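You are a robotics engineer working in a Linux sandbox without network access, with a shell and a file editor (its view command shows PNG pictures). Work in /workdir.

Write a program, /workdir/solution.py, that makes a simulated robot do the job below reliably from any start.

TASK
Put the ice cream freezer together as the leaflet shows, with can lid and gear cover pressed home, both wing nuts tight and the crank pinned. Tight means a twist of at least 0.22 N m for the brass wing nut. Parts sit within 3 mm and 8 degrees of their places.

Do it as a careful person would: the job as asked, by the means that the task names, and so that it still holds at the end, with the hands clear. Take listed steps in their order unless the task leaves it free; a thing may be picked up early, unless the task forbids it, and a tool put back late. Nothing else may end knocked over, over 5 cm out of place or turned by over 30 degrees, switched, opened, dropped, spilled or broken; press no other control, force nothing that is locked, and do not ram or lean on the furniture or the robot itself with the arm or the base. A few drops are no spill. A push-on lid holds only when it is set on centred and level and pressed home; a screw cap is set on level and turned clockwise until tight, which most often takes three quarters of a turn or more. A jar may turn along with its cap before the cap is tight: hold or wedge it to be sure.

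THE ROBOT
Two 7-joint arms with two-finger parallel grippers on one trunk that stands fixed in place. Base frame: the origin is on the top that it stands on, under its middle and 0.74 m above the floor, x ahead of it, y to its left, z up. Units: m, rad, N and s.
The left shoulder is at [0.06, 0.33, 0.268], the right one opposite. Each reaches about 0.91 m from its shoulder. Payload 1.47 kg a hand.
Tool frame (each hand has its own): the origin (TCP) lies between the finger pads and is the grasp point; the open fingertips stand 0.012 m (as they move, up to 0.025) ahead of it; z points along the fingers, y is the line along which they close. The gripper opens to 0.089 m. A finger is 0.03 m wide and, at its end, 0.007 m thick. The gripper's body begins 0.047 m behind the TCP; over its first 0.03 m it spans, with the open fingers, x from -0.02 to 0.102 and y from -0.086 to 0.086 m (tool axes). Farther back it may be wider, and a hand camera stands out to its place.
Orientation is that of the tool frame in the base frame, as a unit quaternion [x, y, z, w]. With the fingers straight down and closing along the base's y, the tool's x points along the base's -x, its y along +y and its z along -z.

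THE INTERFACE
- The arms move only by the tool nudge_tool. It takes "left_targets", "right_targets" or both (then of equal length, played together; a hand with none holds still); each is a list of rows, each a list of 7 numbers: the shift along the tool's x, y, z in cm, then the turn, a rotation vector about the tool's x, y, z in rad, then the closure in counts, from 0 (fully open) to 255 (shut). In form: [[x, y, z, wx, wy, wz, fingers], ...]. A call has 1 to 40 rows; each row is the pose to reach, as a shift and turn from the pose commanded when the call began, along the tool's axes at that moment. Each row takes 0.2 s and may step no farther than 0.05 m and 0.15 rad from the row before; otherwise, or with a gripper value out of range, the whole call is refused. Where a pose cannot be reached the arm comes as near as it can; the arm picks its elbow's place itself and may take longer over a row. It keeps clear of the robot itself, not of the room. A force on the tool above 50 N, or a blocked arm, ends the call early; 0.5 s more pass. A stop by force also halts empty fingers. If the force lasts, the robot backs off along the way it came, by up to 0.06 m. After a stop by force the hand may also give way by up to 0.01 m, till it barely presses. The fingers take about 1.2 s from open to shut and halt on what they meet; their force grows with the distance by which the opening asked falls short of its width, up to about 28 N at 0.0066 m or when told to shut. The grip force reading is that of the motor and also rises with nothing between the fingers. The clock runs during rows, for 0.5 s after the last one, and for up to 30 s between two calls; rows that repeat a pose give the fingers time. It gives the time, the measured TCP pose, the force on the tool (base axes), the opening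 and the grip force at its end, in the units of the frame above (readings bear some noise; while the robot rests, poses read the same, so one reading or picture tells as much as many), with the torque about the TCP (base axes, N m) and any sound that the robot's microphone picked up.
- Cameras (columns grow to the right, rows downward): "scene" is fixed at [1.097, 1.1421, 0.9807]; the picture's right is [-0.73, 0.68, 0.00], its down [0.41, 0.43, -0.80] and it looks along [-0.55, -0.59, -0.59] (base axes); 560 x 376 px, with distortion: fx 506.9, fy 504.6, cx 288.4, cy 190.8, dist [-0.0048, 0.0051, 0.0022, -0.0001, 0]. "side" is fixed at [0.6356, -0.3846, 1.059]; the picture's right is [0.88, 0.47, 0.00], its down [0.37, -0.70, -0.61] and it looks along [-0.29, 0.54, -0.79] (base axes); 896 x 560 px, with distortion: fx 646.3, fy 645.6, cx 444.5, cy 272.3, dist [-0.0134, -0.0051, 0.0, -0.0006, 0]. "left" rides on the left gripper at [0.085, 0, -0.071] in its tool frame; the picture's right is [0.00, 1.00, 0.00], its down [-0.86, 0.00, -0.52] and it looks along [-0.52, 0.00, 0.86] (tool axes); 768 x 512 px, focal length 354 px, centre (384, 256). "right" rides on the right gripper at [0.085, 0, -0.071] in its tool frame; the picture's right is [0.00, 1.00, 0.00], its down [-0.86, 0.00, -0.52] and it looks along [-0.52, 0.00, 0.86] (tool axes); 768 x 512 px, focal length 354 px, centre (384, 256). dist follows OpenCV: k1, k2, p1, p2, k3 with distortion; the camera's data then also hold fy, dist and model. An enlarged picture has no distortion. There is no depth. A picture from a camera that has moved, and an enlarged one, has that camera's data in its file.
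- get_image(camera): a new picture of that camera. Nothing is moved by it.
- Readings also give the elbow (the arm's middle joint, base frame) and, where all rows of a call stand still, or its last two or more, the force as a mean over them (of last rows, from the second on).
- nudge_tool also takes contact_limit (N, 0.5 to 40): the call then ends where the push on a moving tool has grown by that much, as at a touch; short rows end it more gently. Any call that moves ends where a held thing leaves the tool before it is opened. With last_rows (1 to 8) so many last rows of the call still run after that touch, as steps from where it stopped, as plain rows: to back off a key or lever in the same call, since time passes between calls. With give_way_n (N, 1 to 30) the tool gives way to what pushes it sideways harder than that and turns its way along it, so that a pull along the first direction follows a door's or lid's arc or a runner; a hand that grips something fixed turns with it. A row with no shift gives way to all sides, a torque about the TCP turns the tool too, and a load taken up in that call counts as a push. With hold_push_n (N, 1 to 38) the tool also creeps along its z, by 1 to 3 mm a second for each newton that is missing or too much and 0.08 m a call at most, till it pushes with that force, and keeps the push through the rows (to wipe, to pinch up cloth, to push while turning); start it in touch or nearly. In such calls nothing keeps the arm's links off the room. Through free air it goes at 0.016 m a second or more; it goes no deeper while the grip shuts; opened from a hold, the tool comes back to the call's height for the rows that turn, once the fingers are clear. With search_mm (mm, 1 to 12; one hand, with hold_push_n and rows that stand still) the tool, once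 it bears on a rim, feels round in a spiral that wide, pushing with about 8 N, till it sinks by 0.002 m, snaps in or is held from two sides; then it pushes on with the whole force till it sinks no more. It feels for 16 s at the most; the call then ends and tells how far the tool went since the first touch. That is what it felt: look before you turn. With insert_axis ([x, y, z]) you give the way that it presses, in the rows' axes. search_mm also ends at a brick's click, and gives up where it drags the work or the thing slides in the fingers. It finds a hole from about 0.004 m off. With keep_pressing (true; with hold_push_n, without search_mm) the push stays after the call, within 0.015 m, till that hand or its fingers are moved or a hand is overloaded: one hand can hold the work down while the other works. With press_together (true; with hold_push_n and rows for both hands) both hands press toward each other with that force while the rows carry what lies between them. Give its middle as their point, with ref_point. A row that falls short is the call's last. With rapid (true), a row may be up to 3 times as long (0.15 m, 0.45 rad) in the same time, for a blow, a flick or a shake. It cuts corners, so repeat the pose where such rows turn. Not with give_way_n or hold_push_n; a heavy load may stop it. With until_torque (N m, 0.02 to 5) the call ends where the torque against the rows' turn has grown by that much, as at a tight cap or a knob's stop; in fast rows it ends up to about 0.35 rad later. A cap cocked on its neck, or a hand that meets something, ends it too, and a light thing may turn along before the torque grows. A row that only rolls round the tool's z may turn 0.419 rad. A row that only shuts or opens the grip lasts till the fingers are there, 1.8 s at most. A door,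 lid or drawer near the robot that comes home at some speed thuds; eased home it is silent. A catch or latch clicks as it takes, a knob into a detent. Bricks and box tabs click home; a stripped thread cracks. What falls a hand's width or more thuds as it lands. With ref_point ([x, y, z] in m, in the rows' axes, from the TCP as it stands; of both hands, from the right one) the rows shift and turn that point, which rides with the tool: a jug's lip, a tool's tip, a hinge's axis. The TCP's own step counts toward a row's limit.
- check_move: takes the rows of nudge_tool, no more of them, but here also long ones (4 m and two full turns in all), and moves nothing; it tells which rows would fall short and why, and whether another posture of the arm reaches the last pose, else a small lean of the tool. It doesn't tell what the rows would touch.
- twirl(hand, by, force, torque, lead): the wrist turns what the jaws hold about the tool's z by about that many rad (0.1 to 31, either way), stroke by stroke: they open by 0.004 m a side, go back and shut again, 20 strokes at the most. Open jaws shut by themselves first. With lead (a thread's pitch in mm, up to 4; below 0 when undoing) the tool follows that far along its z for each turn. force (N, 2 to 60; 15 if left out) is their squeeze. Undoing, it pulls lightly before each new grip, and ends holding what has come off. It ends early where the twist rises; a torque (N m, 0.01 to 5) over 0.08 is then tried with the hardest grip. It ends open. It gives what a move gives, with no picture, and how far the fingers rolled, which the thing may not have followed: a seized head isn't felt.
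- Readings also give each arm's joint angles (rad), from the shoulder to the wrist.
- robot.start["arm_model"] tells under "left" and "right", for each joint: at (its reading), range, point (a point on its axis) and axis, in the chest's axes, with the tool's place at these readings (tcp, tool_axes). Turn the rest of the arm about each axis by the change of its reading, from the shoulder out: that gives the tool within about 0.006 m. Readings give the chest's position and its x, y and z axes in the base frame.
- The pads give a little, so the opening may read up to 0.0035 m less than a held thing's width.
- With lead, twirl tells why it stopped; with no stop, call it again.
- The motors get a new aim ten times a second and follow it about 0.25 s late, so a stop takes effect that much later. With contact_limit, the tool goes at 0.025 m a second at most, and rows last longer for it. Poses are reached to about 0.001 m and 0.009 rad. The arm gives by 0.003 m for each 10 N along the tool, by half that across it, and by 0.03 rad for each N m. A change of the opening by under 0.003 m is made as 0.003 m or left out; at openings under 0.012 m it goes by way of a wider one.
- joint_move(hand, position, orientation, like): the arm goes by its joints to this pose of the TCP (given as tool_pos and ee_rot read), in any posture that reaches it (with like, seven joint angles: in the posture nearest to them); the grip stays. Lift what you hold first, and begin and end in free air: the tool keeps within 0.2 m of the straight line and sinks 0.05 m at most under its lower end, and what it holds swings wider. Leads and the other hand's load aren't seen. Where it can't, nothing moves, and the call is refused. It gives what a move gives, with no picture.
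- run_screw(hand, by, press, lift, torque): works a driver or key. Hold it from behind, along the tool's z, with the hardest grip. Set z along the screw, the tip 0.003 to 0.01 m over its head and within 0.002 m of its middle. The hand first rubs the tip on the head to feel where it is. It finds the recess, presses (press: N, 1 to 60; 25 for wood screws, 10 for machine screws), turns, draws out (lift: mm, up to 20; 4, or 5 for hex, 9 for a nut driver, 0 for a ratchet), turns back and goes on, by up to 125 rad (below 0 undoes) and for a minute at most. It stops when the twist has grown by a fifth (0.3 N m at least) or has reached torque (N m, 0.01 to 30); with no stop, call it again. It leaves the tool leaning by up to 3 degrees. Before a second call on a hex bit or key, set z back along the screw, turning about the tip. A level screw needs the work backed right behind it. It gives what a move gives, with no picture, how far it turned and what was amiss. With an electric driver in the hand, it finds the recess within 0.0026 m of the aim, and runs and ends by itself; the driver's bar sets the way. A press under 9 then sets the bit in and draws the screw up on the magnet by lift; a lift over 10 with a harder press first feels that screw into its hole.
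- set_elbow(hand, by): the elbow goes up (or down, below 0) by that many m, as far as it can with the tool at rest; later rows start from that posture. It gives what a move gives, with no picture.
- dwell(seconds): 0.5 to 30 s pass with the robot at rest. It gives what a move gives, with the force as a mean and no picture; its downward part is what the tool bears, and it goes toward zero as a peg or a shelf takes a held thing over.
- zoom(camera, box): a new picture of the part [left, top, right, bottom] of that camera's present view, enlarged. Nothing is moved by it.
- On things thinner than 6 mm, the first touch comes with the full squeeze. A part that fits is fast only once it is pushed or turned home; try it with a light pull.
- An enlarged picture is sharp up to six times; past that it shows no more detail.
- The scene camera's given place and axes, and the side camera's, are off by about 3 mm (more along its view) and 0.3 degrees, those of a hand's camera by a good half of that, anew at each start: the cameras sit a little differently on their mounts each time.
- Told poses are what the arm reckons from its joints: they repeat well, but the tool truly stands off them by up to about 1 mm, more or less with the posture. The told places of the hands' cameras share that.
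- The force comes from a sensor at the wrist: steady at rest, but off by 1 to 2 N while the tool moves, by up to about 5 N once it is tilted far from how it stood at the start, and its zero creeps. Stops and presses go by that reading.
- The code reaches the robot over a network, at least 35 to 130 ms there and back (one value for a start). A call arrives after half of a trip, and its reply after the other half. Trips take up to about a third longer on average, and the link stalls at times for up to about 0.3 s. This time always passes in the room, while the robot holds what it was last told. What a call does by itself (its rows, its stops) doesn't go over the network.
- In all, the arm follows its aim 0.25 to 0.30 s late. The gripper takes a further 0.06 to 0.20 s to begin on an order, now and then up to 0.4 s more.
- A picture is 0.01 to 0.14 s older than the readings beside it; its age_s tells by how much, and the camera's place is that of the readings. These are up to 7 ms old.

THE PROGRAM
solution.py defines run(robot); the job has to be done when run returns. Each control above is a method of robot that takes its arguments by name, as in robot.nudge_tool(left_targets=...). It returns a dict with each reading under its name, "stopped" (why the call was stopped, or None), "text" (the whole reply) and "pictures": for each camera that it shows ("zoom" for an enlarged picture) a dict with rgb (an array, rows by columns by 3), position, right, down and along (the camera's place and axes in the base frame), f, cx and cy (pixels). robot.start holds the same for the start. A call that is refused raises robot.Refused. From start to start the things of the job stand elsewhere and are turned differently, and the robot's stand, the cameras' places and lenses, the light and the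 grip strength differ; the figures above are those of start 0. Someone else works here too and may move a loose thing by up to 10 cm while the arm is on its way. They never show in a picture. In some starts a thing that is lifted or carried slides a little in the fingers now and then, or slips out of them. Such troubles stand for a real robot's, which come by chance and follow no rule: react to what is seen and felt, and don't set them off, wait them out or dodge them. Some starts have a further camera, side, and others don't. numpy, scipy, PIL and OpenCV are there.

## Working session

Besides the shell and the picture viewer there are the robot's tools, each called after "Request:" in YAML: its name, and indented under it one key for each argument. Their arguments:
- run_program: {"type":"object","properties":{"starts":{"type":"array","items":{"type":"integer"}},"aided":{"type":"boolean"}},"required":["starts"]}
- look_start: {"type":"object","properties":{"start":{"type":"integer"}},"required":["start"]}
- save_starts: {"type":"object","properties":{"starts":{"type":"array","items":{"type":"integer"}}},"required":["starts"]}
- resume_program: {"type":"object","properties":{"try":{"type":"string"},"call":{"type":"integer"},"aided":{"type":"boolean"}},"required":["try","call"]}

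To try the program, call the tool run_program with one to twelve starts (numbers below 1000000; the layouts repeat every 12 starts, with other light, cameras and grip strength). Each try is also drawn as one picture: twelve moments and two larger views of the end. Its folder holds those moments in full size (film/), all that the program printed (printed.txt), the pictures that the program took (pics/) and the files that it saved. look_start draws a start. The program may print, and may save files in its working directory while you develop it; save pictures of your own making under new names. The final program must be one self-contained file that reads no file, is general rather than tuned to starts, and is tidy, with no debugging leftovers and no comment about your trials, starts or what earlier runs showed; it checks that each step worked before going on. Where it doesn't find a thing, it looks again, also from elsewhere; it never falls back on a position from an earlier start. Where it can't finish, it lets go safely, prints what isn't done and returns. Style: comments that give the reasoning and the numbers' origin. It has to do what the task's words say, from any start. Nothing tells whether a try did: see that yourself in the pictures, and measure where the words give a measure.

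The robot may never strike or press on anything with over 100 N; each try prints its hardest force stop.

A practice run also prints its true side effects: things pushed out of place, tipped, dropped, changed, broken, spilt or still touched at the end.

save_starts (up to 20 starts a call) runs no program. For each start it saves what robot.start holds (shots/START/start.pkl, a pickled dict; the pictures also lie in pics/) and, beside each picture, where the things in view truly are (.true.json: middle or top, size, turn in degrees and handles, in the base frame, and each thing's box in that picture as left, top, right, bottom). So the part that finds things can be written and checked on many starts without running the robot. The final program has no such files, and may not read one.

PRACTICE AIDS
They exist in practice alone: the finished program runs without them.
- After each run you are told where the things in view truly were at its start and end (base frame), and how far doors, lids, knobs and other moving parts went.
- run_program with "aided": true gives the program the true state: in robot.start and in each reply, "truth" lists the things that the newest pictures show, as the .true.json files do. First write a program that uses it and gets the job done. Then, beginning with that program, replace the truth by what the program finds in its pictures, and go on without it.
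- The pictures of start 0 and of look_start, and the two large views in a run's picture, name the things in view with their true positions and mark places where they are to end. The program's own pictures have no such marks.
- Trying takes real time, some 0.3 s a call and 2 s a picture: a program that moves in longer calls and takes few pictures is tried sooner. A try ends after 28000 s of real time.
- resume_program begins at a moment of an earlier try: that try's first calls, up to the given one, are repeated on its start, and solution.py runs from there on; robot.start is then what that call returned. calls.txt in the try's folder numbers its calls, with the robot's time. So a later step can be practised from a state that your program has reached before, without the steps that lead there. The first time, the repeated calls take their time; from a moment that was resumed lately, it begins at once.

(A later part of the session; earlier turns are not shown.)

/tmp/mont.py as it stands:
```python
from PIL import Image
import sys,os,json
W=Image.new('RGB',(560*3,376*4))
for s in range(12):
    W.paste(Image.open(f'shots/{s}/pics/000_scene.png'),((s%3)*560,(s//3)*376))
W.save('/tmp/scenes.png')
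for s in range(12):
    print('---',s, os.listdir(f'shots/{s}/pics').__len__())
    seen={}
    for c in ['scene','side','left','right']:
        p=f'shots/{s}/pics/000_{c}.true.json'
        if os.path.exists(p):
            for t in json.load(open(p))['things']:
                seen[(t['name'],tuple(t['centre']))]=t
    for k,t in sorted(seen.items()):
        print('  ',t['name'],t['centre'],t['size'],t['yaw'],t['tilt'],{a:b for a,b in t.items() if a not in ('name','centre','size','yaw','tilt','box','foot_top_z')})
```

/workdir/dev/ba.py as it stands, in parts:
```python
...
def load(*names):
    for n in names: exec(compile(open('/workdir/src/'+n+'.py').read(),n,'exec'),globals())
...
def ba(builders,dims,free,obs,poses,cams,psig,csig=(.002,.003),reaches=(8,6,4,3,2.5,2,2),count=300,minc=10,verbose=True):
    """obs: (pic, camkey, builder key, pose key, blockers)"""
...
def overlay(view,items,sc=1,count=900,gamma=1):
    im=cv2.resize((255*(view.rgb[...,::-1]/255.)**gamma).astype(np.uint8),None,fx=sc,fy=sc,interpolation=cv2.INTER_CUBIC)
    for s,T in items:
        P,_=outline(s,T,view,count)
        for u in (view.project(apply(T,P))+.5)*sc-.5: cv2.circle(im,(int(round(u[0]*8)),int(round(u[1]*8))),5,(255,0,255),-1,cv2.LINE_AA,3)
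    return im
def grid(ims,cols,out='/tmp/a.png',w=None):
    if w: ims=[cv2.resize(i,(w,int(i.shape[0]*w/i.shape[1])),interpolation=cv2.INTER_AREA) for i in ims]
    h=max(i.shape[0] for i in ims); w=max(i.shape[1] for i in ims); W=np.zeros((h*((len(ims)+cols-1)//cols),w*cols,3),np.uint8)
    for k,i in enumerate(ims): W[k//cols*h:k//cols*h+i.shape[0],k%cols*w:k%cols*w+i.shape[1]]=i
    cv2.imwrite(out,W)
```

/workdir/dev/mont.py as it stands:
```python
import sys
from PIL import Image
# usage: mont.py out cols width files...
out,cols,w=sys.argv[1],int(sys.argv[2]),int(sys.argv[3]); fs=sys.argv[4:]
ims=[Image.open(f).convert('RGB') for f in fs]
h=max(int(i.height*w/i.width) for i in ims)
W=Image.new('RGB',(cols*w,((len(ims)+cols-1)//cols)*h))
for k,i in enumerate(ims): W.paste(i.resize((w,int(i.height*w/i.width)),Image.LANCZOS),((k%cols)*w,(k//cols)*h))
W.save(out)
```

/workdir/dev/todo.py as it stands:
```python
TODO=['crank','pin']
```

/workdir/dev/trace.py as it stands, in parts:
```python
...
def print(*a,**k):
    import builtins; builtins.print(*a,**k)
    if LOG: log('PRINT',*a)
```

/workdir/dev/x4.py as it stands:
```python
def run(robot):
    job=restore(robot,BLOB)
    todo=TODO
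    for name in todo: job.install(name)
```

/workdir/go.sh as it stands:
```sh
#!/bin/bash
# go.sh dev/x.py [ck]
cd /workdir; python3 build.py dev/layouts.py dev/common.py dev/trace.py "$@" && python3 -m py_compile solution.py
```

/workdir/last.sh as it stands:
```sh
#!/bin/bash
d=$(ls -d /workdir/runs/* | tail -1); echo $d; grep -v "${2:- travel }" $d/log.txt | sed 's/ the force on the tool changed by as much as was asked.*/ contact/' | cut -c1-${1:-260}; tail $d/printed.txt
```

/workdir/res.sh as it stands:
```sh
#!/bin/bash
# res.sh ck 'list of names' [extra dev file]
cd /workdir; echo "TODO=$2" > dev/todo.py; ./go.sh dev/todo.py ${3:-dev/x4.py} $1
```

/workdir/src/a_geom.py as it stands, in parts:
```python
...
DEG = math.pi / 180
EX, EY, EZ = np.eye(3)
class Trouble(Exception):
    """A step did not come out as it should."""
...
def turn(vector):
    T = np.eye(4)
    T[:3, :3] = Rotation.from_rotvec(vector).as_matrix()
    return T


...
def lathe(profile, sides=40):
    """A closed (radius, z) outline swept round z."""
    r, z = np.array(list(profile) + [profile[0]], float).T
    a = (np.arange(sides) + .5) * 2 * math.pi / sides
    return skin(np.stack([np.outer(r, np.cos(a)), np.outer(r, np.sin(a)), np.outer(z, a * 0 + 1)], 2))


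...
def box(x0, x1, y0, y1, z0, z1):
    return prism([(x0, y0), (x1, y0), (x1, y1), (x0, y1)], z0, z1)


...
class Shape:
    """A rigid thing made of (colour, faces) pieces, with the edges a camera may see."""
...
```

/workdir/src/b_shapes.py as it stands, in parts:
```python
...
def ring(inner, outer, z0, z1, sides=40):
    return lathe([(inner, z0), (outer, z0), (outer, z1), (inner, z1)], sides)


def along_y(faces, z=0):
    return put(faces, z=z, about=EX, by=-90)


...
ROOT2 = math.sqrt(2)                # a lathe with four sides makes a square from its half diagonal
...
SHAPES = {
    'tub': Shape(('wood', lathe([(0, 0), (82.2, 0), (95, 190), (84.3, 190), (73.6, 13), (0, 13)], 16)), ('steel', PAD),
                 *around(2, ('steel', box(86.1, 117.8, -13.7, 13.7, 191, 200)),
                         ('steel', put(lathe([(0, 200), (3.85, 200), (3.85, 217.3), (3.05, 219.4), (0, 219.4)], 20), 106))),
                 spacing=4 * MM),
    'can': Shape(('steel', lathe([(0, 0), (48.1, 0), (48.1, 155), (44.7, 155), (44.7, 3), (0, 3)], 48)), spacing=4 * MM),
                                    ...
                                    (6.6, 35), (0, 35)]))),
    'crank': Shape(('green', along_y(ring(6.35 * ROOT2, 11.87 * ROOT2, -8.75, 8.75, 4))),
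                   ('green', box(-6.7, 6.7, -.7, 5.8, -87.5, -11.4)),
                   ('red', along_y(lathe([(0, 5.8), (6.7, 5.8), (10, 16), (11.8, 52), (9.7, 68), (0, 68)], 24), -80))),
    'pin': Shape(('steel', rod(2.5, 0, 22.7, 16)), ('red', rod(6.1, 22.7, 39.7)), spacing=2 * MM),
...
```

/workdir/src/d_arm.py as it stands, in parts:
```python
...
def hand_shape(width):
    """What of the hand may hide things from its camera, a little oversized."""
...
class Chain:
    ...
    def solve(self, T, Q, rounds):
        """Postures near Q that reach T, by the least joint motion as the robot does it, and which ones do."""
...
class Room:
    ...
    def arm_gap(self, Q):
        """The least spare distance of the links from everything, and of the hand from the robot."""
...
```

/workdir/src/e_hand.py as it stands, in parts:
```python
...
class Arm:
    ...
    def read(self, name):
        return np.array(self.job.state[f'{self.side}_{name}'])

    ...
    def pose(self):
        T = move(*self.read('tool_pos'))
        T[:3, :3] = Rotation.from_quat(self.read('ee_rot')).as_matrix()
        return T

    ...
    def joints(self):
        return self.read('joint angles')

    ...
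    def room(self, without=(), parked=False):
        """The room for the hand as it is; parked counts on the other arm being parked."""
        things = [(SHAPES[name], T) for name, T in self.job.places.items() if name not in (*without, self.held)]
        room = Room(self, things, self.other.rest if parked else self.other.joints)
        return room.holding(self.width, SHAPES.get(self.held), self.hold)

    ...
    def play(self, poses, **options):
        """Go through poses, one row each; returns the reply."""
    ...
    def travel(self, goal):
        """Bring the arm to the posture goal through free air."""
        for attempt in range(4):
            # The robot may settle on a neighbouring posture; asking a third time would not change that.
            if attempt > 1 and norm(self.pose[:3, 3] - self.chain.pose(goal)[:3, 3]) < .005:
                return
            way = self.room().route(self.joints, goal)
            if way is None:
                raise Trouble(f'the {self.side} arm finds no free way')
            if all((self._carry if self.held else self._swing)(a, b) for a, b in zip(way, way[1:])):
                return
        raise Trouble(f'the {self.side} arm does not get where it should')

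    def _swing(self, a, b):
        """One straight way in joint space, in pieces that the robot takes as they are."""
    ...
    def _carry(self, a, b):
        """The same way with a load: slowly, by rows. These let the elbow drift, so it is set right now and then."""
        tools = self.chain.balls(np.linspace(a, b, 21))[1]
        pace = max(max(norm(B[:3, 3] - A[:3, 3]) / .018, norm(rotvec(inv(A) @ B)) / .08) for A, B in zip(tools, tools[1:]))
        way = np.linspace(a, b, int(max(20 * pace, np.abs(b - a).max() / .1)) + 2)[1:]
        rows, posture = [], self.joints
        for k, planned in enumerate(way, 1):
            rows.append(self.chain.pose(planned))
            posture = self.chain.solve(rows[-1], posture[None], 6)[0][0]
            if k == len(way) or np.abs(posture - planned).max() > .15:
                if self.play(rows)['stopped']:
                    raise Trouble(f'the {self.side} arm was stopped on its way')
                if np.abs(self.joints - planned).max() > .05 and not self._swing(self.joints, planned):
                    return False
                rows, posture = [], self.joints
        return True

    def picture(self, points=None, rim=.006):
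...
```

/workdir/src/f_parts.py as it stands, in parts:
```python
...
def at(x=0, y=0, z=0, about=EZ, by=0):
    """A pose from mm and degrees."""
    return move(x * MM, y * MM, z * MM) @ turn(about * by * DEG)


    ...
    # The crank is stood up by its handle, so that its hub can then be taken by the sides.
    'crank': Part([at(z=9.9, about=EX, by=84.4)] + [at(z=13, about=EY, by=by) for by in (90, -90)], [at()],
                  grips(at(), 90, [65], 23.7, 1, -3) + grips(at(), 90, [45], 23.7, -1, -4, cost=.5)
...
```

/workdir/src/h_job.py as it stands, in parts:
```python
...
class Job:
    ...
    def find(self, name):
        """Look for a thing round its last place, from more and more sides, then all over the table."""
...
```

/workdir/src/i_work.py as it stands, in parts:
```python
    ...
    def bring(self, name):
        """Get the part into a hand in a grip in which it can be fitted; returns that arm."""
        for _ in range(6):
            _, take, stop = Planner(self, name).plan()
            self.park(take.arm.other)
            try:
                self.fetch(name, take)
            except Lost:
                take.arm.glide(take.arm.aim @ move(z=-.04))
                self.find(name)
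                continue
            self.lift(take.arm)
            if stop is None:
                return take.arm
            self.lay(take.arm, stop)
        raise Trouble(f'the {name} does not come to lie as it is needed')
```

View /tmp/m.jpg

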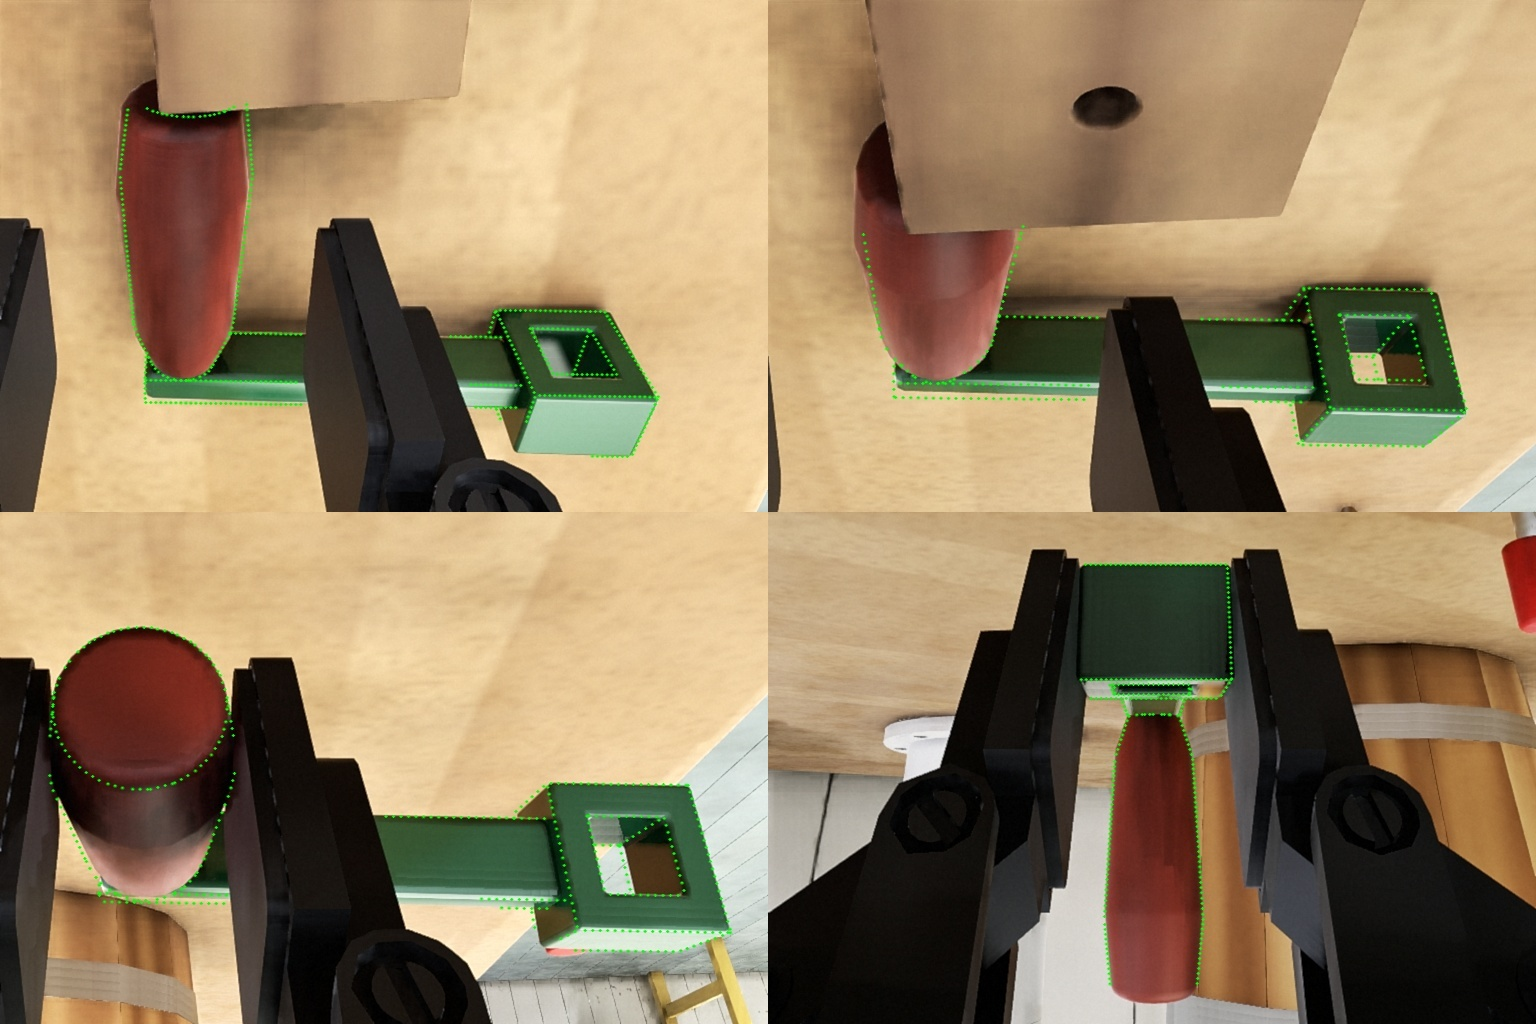

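```bash
cd /workdir; cat > /tmp/b.py <<'E'
exec(open('/workdir/dev/ba.py').read())
load('b_shapes','d_arm')
import functools
exec(open('/workdir/dev/common.py').read().split('def true_places')[0])
def B(d):
    return Shape(('green', along_y(ring(d['hi']*ROOT2, d['ho']*ROOT2, -d['hl'], d['hl'], 4))),
       ('green', box(-d['aw'], d['aw'], d['a0'], d['a1'], -d['ae'], -11.4)),
       ('red', along_y(lathe([(0, d['y0']), (d['r0'], d['y0']), (d['r1'], d['y1']), (d['r2'], d['y2']), (d['r3'], d['y3']), (0, d['y3'])], 24), -d['R'])))
dims=dict(hi=6.35,ho=11.87,hl=8.75,aw=6.7,a0=-.7,a1=5.8,ae=87.5,y0=5.8,r0=6.7,r1=10,y1=16,r2=11.8,y2=52,r3=9.7,y3=68,R=80)
obs=[];poses={}
groups={'lie':['026:18','026:19','027:1','027:2'],'h1':['026:21'],'h2':['026:28'],'h3':['027:4'],'st':['026:30','026:31','026:32','026:33','026:38','026:39'],'h4':['026:41'],'h5':['026:44']}
class PV(View):
    pass
cams={'c':np.eye(4)}
for g,fs in groups.items():
    for f in fs:
        r,n=f.split(':'); d=pickle.load(open(f'/workdir/runs/{r}_start7/f{int(n):03d}.pkl','rb')); v=d['views'][0]; P=v['pose']
        pic_=dict(rgb=cv2.imdecode(v['png'],1),f=v['f'],cx=v['centre'][0]+.5,cy=v['centre'][1]+.5,position=P[:3,3],right=P[:3,0],down=P[:3,1],along=P[:3,2])
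        bl=[(SHAPES[k] if isinstance(k,str) else hand_shape(round(k,3)),Q) for k,Q in v['blockers'] if k in('block','pin') or not isinstance(k,str)]
        obs.append((pic_,'c','k',g,bl))
        if g not in poses:
            T=d['T']
            if g=='st': T=T@turn(EX*-11.6*DEG)
            poses[g]=T
views=ba({'k':B},dims,list(dims),obs,poses,cams,lambda k:(.003,)*3+(.05,)*3,csig=(.0001,.0002),reaches=(14,12,10,8,6,4,3,3,2.5,2.5))
for g in('lie','st'): print(g,poses[g][:3,3]*1e3,poses[g][2,:3])
grid([overlay(views[k],[(B(dims),poses[obs[k][3]])]) for k in(0,3,5,7)],2,'/tmp/m.jpg')
E
python3 /tmp/b.py
```

```text
hi=6.37(0.05) ho=11.73(0.03) hl=9.56(0.04) aw=6.37(0.04) a0=-0.32(0.17) a1=6.04(0.14) ae=88.01(0.16) y0=6.98(0.18) r0=6.89(0.12) r1=9.83(0.07) y1=15.33(0.41) r2=11.70(0.04) y2=51.56(0.51) r3=9.73(0.05) y3=68.86(0.18) R=80.43(0.13)
inliers [0.74 0.66 0.66 0.76 0.8  0.82 0.73 0.87 0.84 0.87 0.82 0.87 0.83 0.84 0.92] rms 0.62
lie [439.757 469.55   13.093] [-0.997  0.06   0.044]
st [456.736 422.316   9.337] [0.003 0.996 0.09 ]
```

View /tmp/m.jpg

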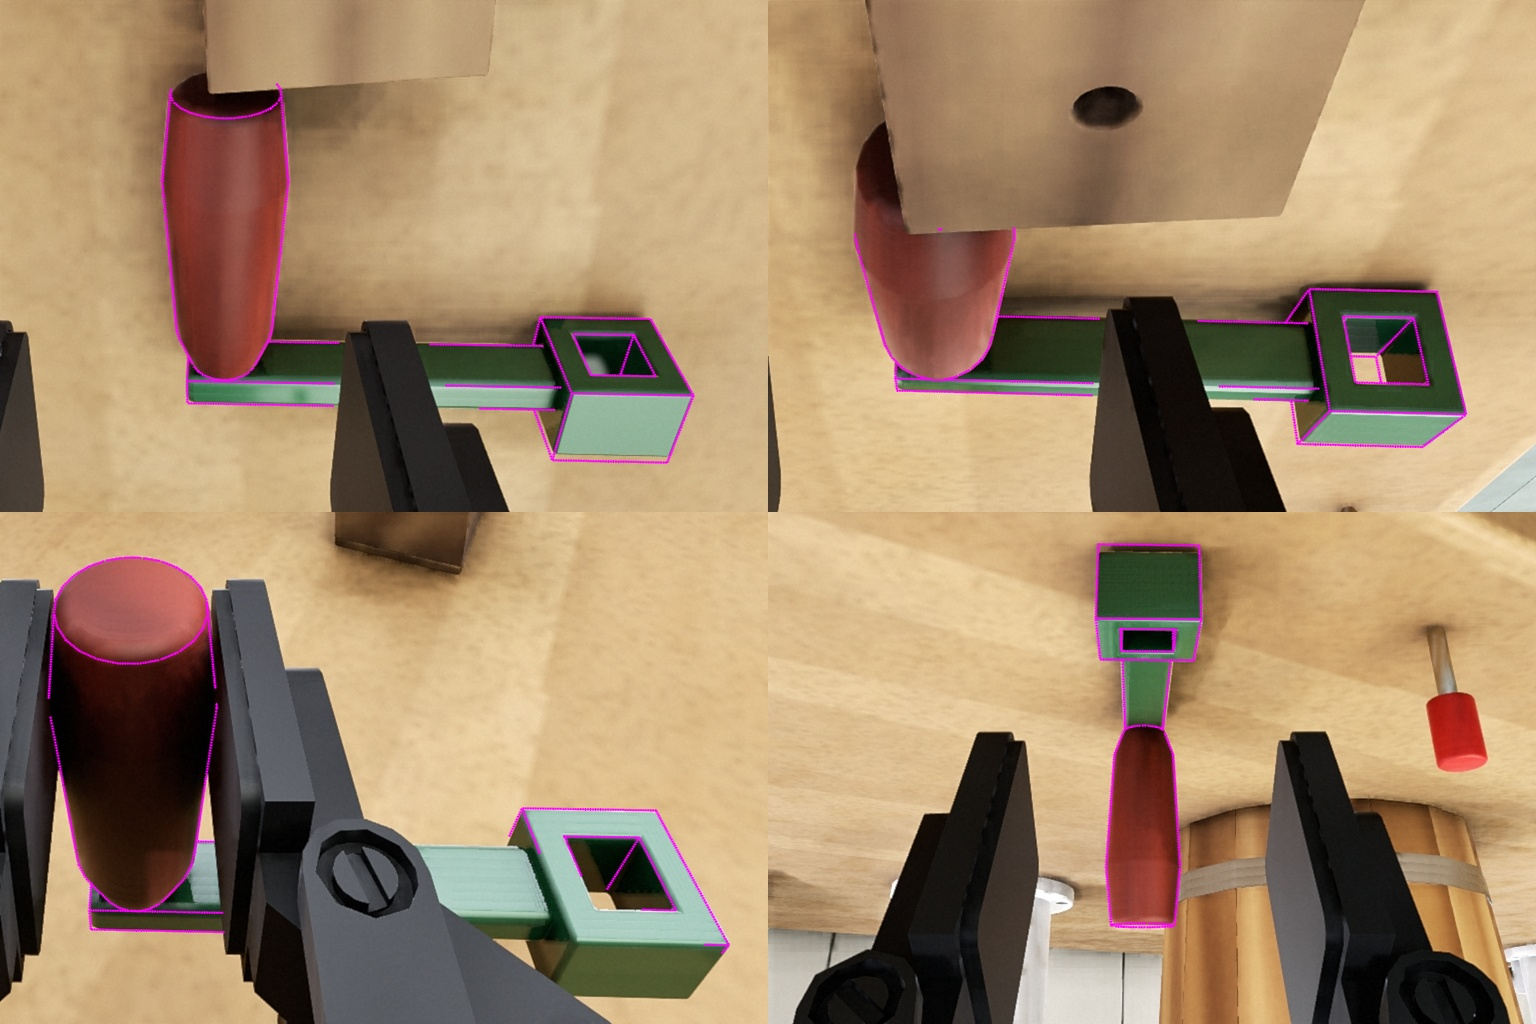

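```bash
cd /workdir; sed -i "s/hl=8.75/hl=8.85/; s/dims,list(dims),obs/dims,[k for k in dims if k!='hl'],obs/; s/aw=6.7/aw=6.4/" /tmp/b.py; python3 /tmp/b.py
```

```text
hi=6.27(0.05) ho=11.73(0.03) aw=6.26(0.05) a0=-0.85(0.17) a1=5.75(0.15) ae=87.92(0.15) y0=6.30(0.19) r0=6.83(0.12) r1=9.86(0.06) y1=14.63(0.38) r2=11.72(0.04) y2=51.03(0.51) r3=9.73(0.05) y3=68.25(0.18) R=80.27(0.13)
inliers [0.76 0.65 0.63 0.77 0.81 0.86 0.69 0.88 0.82 0.85 0.87 0.9  0.81 0.96 0.95] rms 0.64
lie [439.75  470.361  13.353] [-0.998  0.051  0.044]
st [456.37  422.101   9.95 ] [0.003 0.996 0.09 ]
```

```bash
cd /workdir; python3 - <<'E'
p='src/b_shapes.py'; s=open(p).read()
s=s.replace("ring(6.35 * ROOT2, 11.87 * ROOT2, -8.75, 8.75, 4)","ring(6.3 * ROOT2, 11.75 * ROOT2, -8.85, 8.85, 4)")
s=s.replace("box(-6.7, 6.7, -.7, 5.8, -87.5, -11.4)","box(-6.3, 6.3, -.85, 5.75, -87.9, -11.4)")
s=s.replace("[(0, 5.8), (6.7, 5.8), (10, 16), (11.8, 52), (9.7, 68), (0, 68)], 24), -80)","[(0, 6), (6.8, 6), (9.85, 14.6), (11.7, 51), (9.7, 68.2), (0, 68.2)], 24), -80.2)")
open(p,'w').write(s)
p='src/f_parts.py'; s=open(p).read()
s=s.replace("[at(z=9.9, about=EX, by=84.4)] + [at(z=13, about=EY, by=by) for by in (90, -90)]","[at(z=9.9, about=EX, by=84.8)] + [at(z=13, about=EY, by=87.5 * side) @ at(by=3 * side) for side in (1, -1)]")
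open(p,'w').write(s)
p='src/e_hand.py'; s=open(p).read()
s=s.replace("for attempt in range(4):","for attempt in range(8):")
s=s.replace('''        rows, posture = [], self.joints
        for k, planned in enumerate(way, 1):
            rows.append(self.chain.pose(planned))
            posture = self.chain.solve(rows[-1], posture[None], 6)[0][0]
            if k == len(way) or np.abs(posture - planned).max() > .15:
                if self.play(rows)['stopped']:
                    raise Trouble(f'the {self.side} arm was stopped on its way')
                if np.abs(self.joints - planned).max() > .05 and not self._swing(self.joints, planned):
                    return False
                rows, posture = [], self.joints
        return True
''','''        rows, posture, off = [], self.joints, 0
        for k, planned in enumerate(way, 1):
            rows.append(self.chain.pose(planned))
            posture = self.chain.solve(rows[-1], posture[None], 6)[0][0]
            if k == len(way) or np.abs(posture - planned - off).max() > .15:
                if self.play(rows)['stopped']:
                    raise Trouble(f'the {self.side} arm was stopped on its way')
                if np.abs(self.joints - planned).max() > .05 and not self._swing(self.joints, planned):
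                    if np.abs(self.joints - planned).max() > .35 or self.room().arm_gap(self.joints[None])[0] < .01:
                        return False
                rows, posture, off = [], self.joints, self.joints - planned
        return True
''')
open(p,'w').write(s)
E
./res.sh runs/026_start7/ck_aftercover.pkl "['crank','pin']"
```

```text
resume at call 536
```

Request:
resume_program:
  try: "026_start7"
  call: 536

```text
start 7: the program crashed; ended at 1058 s after 65 calls; force stops 0; side effects: none; picture: runs/028_start7/film.png
truly, at the start (base frame, m): ice cream tub middle [0.27, 0.251, 0.11], turned 90.0 degrees; cream can middle [0.165, 0.066, 0.078], turned 6.0 degrees; ice cream dasher middle [0.377, 0.034, 0.032], turned -77.0 degrees; gear frame middle [0.266, 0.451, 0.016], turned 91.0 degrees; bevel gear middle [0.175, 0.64, 0.013], turned 49.0 degrees; freezer crank middle [0.401, 0.502, 0.013], turned 87.0 degrees; crank pin middle [0.473, 0.339, 0.02], turned -175.0 degrees; cream can lid middle [0.234, -0.084, 0.014], turned 75.0 degrees; brass wing nut middle [0.447, 0.209, 0.009], turned 6.0 degrees; brass wing nut middle [0.427, 0.262, 0.009], turned 28.0 degrees; gear cover middle [0.295, 0.648, 0.018], turned 112.0 degrees; leaflet middle [-0.011, 0.695, 0.133], turned 83.0 degrees
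truly, at the end (base frame, m): ice cream tub middle [0.275, 0.213, 0.11], turned 102.0 degrees; cream can middle [0.276, 0.212, 0.102], turned 47.0 degrees; gear frame middle [0.264, 0.263, 0.216], turned 102.0 degrees; freezer crank middle [0.246, 0.346, 0.18], turned 102.0 degrees; crank pin middle [0.473, 0.339, 0.02], turned -175.0 degrees; cream can lid middle [0.276, 0.212, 0.184], turned 124.0 degrees; brass wing nut middle [0.379, 0.234, 0.222], turned -75.0 degrees; brass wing nut middle [0.171, 0.189, 0.222], turned -33.0 degrees; gear cover middle [0.275, 0.212, 0.244], turned 34.0 degrees; pin block middle [0.382, 0.57, 0.014], turned 90.0 degrees; leaflet middle [-0.011, 0.695, 0.133], turned 83.0 degrees
Traceback (most recent call last):
  File "solution.py", line 1915, in run
    for name in todo: job.install(name)
                      ~~~~~~~~~~~^^^^^^
  File "solution.py", line 1897, in install
    log('#### INSTALL',name); _install(self,name); b=PARTS[name].base
                              ~~~~~~~~^^^^^^^^^^^
  File "solution.py", line 1776, in install
    self.mount(next((arm for arm in self.arms if arm.held), None) or self.bring(name))
                                                                     ~~~~~~~~~~^^^^^^
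  File "solution.py", line 1645, in bring
    _, take, stop = Planner(self, name).plan()
                    ~~~~~~~~~~~~~~~~~~~~~~~~^^
  File "solution.py", line 1902, in plan
    t=time.time(); c,take,stop=_plan(self); log('PLAN',self.name,'cost %.1f'%c,take.arm.side,'grip',self.part.grips.index(take.grip),'stop',stop is not None and (stop[:3,3]*1e3).round(),'%.1fs'%(time.time()-t)); return c,take,stop
                               ~~~~~^^^^^^
  File "solution.py", line 1302, in plan
    T = self.job.places[self.name]
        ~~~~~~~~~~~~~~~^^^^^^^^^^^
KeyError: 'pin'
```

```bash
cd /workdir; ./last.sh 190 'jaws\| travel .*[0-9]  $\| sight [lr]' | head -90
```

```text
/workdir/runs/028_start7
#### INSTALL crank
PLAN crank cost 11.4 left grip 13 stop [441. 437.  10.] 2.7s
  fit#1 locate crank n=1 q=[0.4] d= [7.87 1.16 0.22] r= [-0.19 -0.66 -0.5 ]
543 t=971.7 fetch l [363.7 546.9  64. ] F [-0.4  0.   1.3] M [ 0.07 -0.05  0.  ] w=38.8  
  fit#2 locate crank n=1 q=[0.43] d= [0.55 0.72 0.14] r= [-0.03 -0.33 -1.13]
546 t=975.4 fetch l [364.6 533.5  32.3] F [-0.2  0.   1.3] M [ 0.1  -0.01 -0.02] w=38.8 {'contact_limit': 6} 
548 t=978.4 lift l [364.1 534.   72. ] F [ 0.  -0.4  0. ] M [ 0.13  0.02 -0.03] w=23.6  
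  fit#3 inspect crank n=1 q=[0.46] d= [0.15 0.11 0.18] r= [-1.02  0.79  0.43]
  fit#4 inspect crank n=1 q=[0.51] d= [-2.88  0.38 -1.13] r= [-1.18  4.08 -0.04]
  fit#5 inspect crank n=1 q=[0.55] d= [-0.05 -0.05 -0.  ] r= [0.03 0.11 0.06]
  fit#6 inspect crank n=1 q=[0.55] d= [-0.34  0.03  0.43] r= [-0.03 -0.04 -0.02]
558 t=996.4 lay l [414.3 355.1  65.4] F [-0.8  0.2  0.2] M [-0.11 -0.17 -0.06] w=23.6  
559 t=998.2 lay l [414.  355.   62.7] F [-0.6  0.3  1.3] M [-0.11 -0.12 -0.02] w=23.6 {'contact_limit': 3} stopped in row 7 (left hand): contact
561 t=1001.0 release l [428.9 345.9  72.5] F [-0.8  0.6  0.7] M [-0.08 -0.14 -0.02] w=38.8  
562 t=1002.0 release l [466.4 322.9  96.8] F [-0.7  0.5  0.6] M [-0.08 -0.12 -0.02] w=38.8  
PLAN crank cost 5.6 left grip 1 stop False 0.1s
  fit#7 locate crank n=1 q=[0.73] d= [-1.74  1.35  0.03] r= [ 0.06  0.21 -0.7 ]
568 t=1009.5 fetch l [451.6 457.5  64.3] F [-0.2  0.3  1.1] M [ 0.02 -0.04 -0.01] w=38.8  
  fit#8 locate crank n=1 q=[0.73] d= [-0.57 -1.05 -0.24] r= [-0.26  0.12  0.09]
571 t=1013.1 fetch l [445.  445.7  30.7] F [-0.1  0.2  1. ] M [ 0.02 -0.03 -0.01] w=38.8 {'contact_limit': 6} 
573 t=1016.2 lift l [444.8 446.3  71.1] F [-0.3  0.1  0.4] M [ 0.09 -0.08  0.  ] w=24.0  
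  fit#9 inspect crank n=1 q=[0.86] d= [-0.07  0.13 -0.11] r= [-0.26  0.12 -0.  ]
  fit#10 inspect crank n=1 q=[0.87] d= [-0.06  0.13 -0.12] r= [-0.23  0.13 -0.  ]
  fit#11 sight frame n=2 q=[0.66 0.65] d= [-0.42  0.5  -0.59] r= [-0.09 -0.   -0.29]
590 t=1040.5 insert l [238.  385.3 233.7] F [-0.2  0.2  0.3] M [ 0.13  0.04 -0.02] w=24.0  
  fit#12 inspect crank n=1 q=[0.78] d= [ 0.01  0.25 -0.62] r= [0.17 0.34 0.05]
  fit#13 inspect crank n=1 q=[0.73] d= [ 0.26 -0.05 -0.91] r= [ 0.07  0.38 -0.11]
592 t=1042.0 insert l [240.1 376.9 232.8] F [-0.1  0.3  0.4] M [ 0.15  0.05 -0.03] w=24.0  
593 t=1044.7 insert l [241.9 366.8 232. ] F [ 1.2 -1.5 -3.9] M [0.24 0.04 0.07] w=24.0 {'contact_limit': 5} stopped in row 11 (left hand): contact
594 t=1048.1 insert l [244.8 353.7 232.1] F [0.1 0.3 0.3] M [ 0.14  0.05 -0.03] w=24.0 {'contact_limit': 5} stopped in row 14 (left hand): contact
595 t=1049.4 insert l [245.1 351.6 232.3] F [ 1.  -0.9 -3. ] M [0.19 0.06 0.02] w=24.0 {'contact_limit': 5} stopped in row 4 (left hand): contact
596 t=1052.9 insert l [248.1 338.  232.2] F [-0.4  1.9 -4.6] M [0.19 0.07 0.  ] w=24.0 {'contact_limit': 5} stopped in row 15 (left hand): contact
SHORT crank -0.1822 lean [0. 0. 0.]
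598 t=1055.9 release l [243.9 355.5 241.6] F [-0.3 -0.2  1. ] M [0.14 0.02 0.  ] w=29.6  
599 t=1056.9 release l [234.9 400.7 262.5] F [-0.1 -0.2  1.2] M [ 0.18  0.04 -0.01] w=29.6  
  fit#14 locate crank n=1 q=[0.59] d= [-0.23 -0.23 -0.33] r= [-0.29  0.17  0.19]
RESULT crank in frame [  0.3 109.3  19.4] [0.  0.2 0.3]
== checkpoint aftercrank call 601 wall 156s
#### INSTALL pin
  File "solution.py", line 1645, in bring
    _, take, stop = Planner(self, name).plan()
                    ~~~~~~~~~~~~~~~~~~~~~~~~^^
  File "solution.py", line 1902, in plan
    t=time.time(); c,take,stop=_plan(self); log('PLAN',self.name,'cost %.1f'%c,take.arm.side,'grip',self.part.grips.index(take.grip),'stop',stop is not None and (stop[:3,3]*1e3).round(),'%.1fs'%(time.time()-t)); return c,take,stop
                               ~~~~~^^^^^^
  File "solution.py", line 1302, in plan
    T = self.job.places[self.name]
        ~~~~~~~~~~~~~~~^^^^^^^^^^^
KeyError: 'pin'
```

```bash
cd /workdir; python3 - <<'E'
p='src/i_work.py'; s=open(p).read()
s=s.replace('''        for _ in range(6):
            _, take, stop''','''        for _ in range(6):
            if name not in self.places:
                self.find(name)
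            _, take, stop''')
open(p,'w').write(s)
E
grep -h "detect" runs/020_start7/log.txt | tr '\n' ';' | cut -c1-1500; ls runs/020_start7/det*; ./res.sh runs/028_start7/ck_aftercrank.pkl "['pin']"
```

```text
  detect tub 13 True [270. 251. 110.] 3.2s;  detect can 13 True [165.  65.  78.] 1.2s;  detect leaflet 13 True [-13. 700. 133.] 2.0s;  detect frame 13 True [267. 453.  17.] 2.1s;  detect lid 13 True [232. -85.  14.] 2.2s;  detect dasher 13 True [378.  33.  32.] 4.2s;  detect crank 13 True [394. 502.  12.] 12.8s;  detect cover 13 True [293. 649.  17.] 2.0s;  detect gear 13 True [166. 642.  13.] 2.0s;  detect nut 1 13 True [422. 263.   9.] 5.1s;  detect nut 2 13 True [441. 210.   9.] 5.1s;  detect pin 13 True [472. 327.  20.] 1.3s;  detect block 13 True [374. 572.  14.] 2.0s;  detect can 15 True [165.  65.  78.] 1.8s;  detect leaflet 15 True [-11. 699. 133.] 1.6s;  detect frame 15 True [268. 452.  16.] 2.1s;  detect lid 15 True [232. -85.  14.] 2.3s;  detect dasher 15 True [378.  33.  32.] 3.5s;  detect crank 15 True [394. 503.  13.] 12.0s;  detect cover 15 True [295. 647.  17.] 2.5s;  detect gear 15 True [176. 638.  13.] 2.7s;  detect nut 1 15 True [421. 263.   9.] 5.8s;  detect nut 2 15 True [442. 209.   9.] 5.7s;  detect pin 15 False  1.6s;  detect block 15 True [374. 572.  14.] 2.1s;
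runs/020_start7/det43_pin.pkl
resume at call 601
```

Request:
resume_program:
  try: "028_start7"
  call: 601

```text
start 7: the program ran to its end; ended at 1158 s after 72 calls; force stops 0; side effects: none; picture: runs/029_start7/film.png
truly, at the start (base frame, m): ice cream tub middle [0.27, 0.251, 0.11], turned 90.0 degrees; cream can middle [0.165, 0.066, 0.078], turned 6.0 degrees; ice cream dasher middle [0.377, 0.034, 0.032], turned -77.0 degrees; gear frame middle [0.266, 0.451, 0.016], turned 91.0 degrees; bevel gear middle [0.175, 0.64, 0.013], turned 49.0 degrees; freezer crank middle [0.401, 0.502, 0.013], turned 87.0 degrees; crank pin middle [0.473, 0.339, 0.02], turned -175.0 degrees; cream can lid middle [0.234, -0.084, 0.014], turned 75.0 degrees; brass wing nut middle [0.447, 0.209, 0.009], turned 6.0 degrees; brass wing nut middle [0.427, 0.262, 0.009], turned 28.0 degrees; gear cover middle [0.295, 0.648, 0.018], turned 112.0 degrees; leaflet middle [-0.011, 0.695, 0.133], turned 83.0 degrees
truly, at the end (base frame, m): ice cream tub middle [0.275, 0.213, 0.11], turned 102.0 degrees; cream can middle [0.276, 0.212, 0.102], turned 47.0 degrees; gear frame middle [0.264, 0.263, 0.216], turned 102.0 degrees; freezer crank middle [0.246, 0.346, 0.18], turned 102.0 degrees; crank pin middle [0.249, 0.335, 0.225], turned 19.0 degrees; cream can lid middle [0.276, 0.212, 0.184], turned 124.0 degrees; brass wing nut middle [0.379, 0.234, 0.222], turned -75.0 degrees; brass wing nut middle [0.171, 0.189, 0.222], turned -33.0 degrees; gear cover middle [0.275, 0.212, 0.244], turned 34.0 degrees; pin block middle [0.382, 0.57, 0.014], turned 90.0 degrees
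```

```bash
cd /workdir; ./last.sh 190 'jaws\| travel .*[0-9]  $\| sight [lr]' | head -50
```

```text
/workdir/runs/029_start7
#### INSTALL pin
   JOINTS [ 0.168  0.115  0.639  1.278 -0.318  2.142  2.225] asked [ 0.047  0.127  0.78   1.278 -0.334  2.144  2.246]
  detect pin 13 True [466. 340.  20.] 1.1s
PLAN pin cost 7.6 left grip 0 stop False 0.7s
   JOINTS [ 0.674 -0.075 -0.693  2.426 -0.075  0.775  0.037] asked [ 0.537 -0.069 -0.559  2.427 -0.053  0.773  0.016]
  fit#1 locate pin n=1 q=[0.83] d= [ 6.96 -0.58 -0.14] r= [0.17 0.09 0.  ]
633 t=1096.0 fetch l [473.  339.1  90.1] F [ 0.2 -0.1  0.9] M [ 0.01  0.03 -0.02] w=27.6  
  fit#2 locate pin n=1 q=[0.87] d= [-0.06  0.03  0.07] r= [0.05 0.23 0.  ]
636 t=1099.6 fetch l [472.9 339.   55.6] F [0.3 0.1 1. ] M [-0.01  0.04 -0.03] w=27.6 {'contact_limit': 6} 
638 t=1102.6 lift l [472.8 339.2  96.3] F [ 0.1 -0.2  0.6] M [ 0.04  0.02 -0.03] w=12.4  
  fit#3 inspect pin n=1 q=[0.72] d= [-0.11 -0.12 -0.27] r= [-0.47  0.12 -0.01]
  fit#4 inspect pin n=1 q=[0.83] d= [ 1.29 -0.12 -1.19] r= [-0.45 -1.97  0.02]
  fit#5 sight frame n=2 q=[0.41 0.81] d= [ 1.31 -0.77  0.29] r= [ 0.02 -0.03  0.42]
651 t=1126.1 insert l [250.8 335.3 293.6] F [ 0.  -0.1  0.8] M [ 0.01  0.01 -0.03] w=12.4  
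  fit#6 inspect pin n=1 q=[0.8] d= [ 0.06  0.01 -0.04] r= [ 0.13 -0.13  0.04]
  fit#7 inspect pin n=1 q=[0.81] d= [ 0.14  0.   -0.1 ] r= [ 0.12 -0.18  0.03]
653 t=1127.6 insert l [252.2 335.7 285.1] F [0.  0.  1.1] M [-0.01  0.   -0.04] w=12.4  
654 t=1133.3 insert l [251.7 335.3 260.6] F [-0.1  0.1  1.5] M [-0.02  0.01 -0.01] w=12.4 {'contact_limit': 5} stopped in row 25 (left hand): contact
655 t=1134.6 insert l [251.7 335.3 260.6] F [-0.1 -0.1  1.4] M [ 0.02  0.02 -0.02] w=12.4 {'contact_limit': 5} stopped in row 4 (left hand): contact
SHORT pin 2.031 lean [0. 0. 0.]
656 t=1137.2 mount l [251.3 335.4 298.3] F [0.1 0.1 0.5] M [-0.02  0.01 -0.03] w=12.4  
  fit#8 sight frame n=2 q=[0.64 0.72] d= [-0.46  0.25  0.99] r= [-0.01  0.01  0.05]
665 t=1146.5 insert l [250.7 336.  294.6] F [ 0.1 -0.2  0.9] M [ 0.03  0.01 -0.03] w=12.4  
  fit#9 inspect pin n=1 q=[0.82] d= [ 0.01  0.02 -0.02] r= [ 0.14 -0.19 -0.02]
  fit#10 inspect pin n=1 q=[0.82] d= [ 0.05  0.02 -0.05] r= [ 0.14 -0.23 -0.02]
667 t=1148.0 insert l [250.6 336.  286.1] F [ 0.2 -0.2  0.9] M [ 0.04  0.03 -0.03] w=12.4  
668 t=1153.4 insert l [250.8 335.7 260.3] F [ 0.1 -0.2  1.3] M [ 0.05  0.03 -0.03] w=12.4 {'contact_limit': 5} stopped in row 25 (left hand): contact
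SHORT pin 0.7639 lean [0. 0. 0.]
670 t=1156.0 release l [251.7 336.4 281.2] F [ 0.  -0.3  0.8] M [ 0.03 -0.01 -0.03] w=18.0  
671 t=1157.0 release l [253.6 336.7 330.9] F [ 0.1 -0.1  0.9] M [ 0.02 -0.01 -0.03] w=18.0  
  fit#11 locate pin n=1 q=[0.87] d= [ 0.67  0.29 -0.27] r= [ 0.16 -0.37 -0.  ]
RESULT pin in frame [  0.8 126.7   4.1] [ -0.9  -0.2 179.9]
== checkpoint afterpin call 673 wall 267s
```

```bash
cd /workdir; d=runs/029_start7; python3 dev/mont.py /tmp/m.jpg 2 760 $d/f011_pin.jpg $d/f004_pin.jpg $d/f005_frame.jpg $d/f008_frame.jpg; ls $d/film
```

```text
00_959s.png
01_959s.png
02_1011s.png
03_1011s.png
04_1011s.png
05_1064s.png
06_1064s.png
07_1122s.png
08_1122s.png
09_1122s.png
10_1158s.png
11_1158s.png
```

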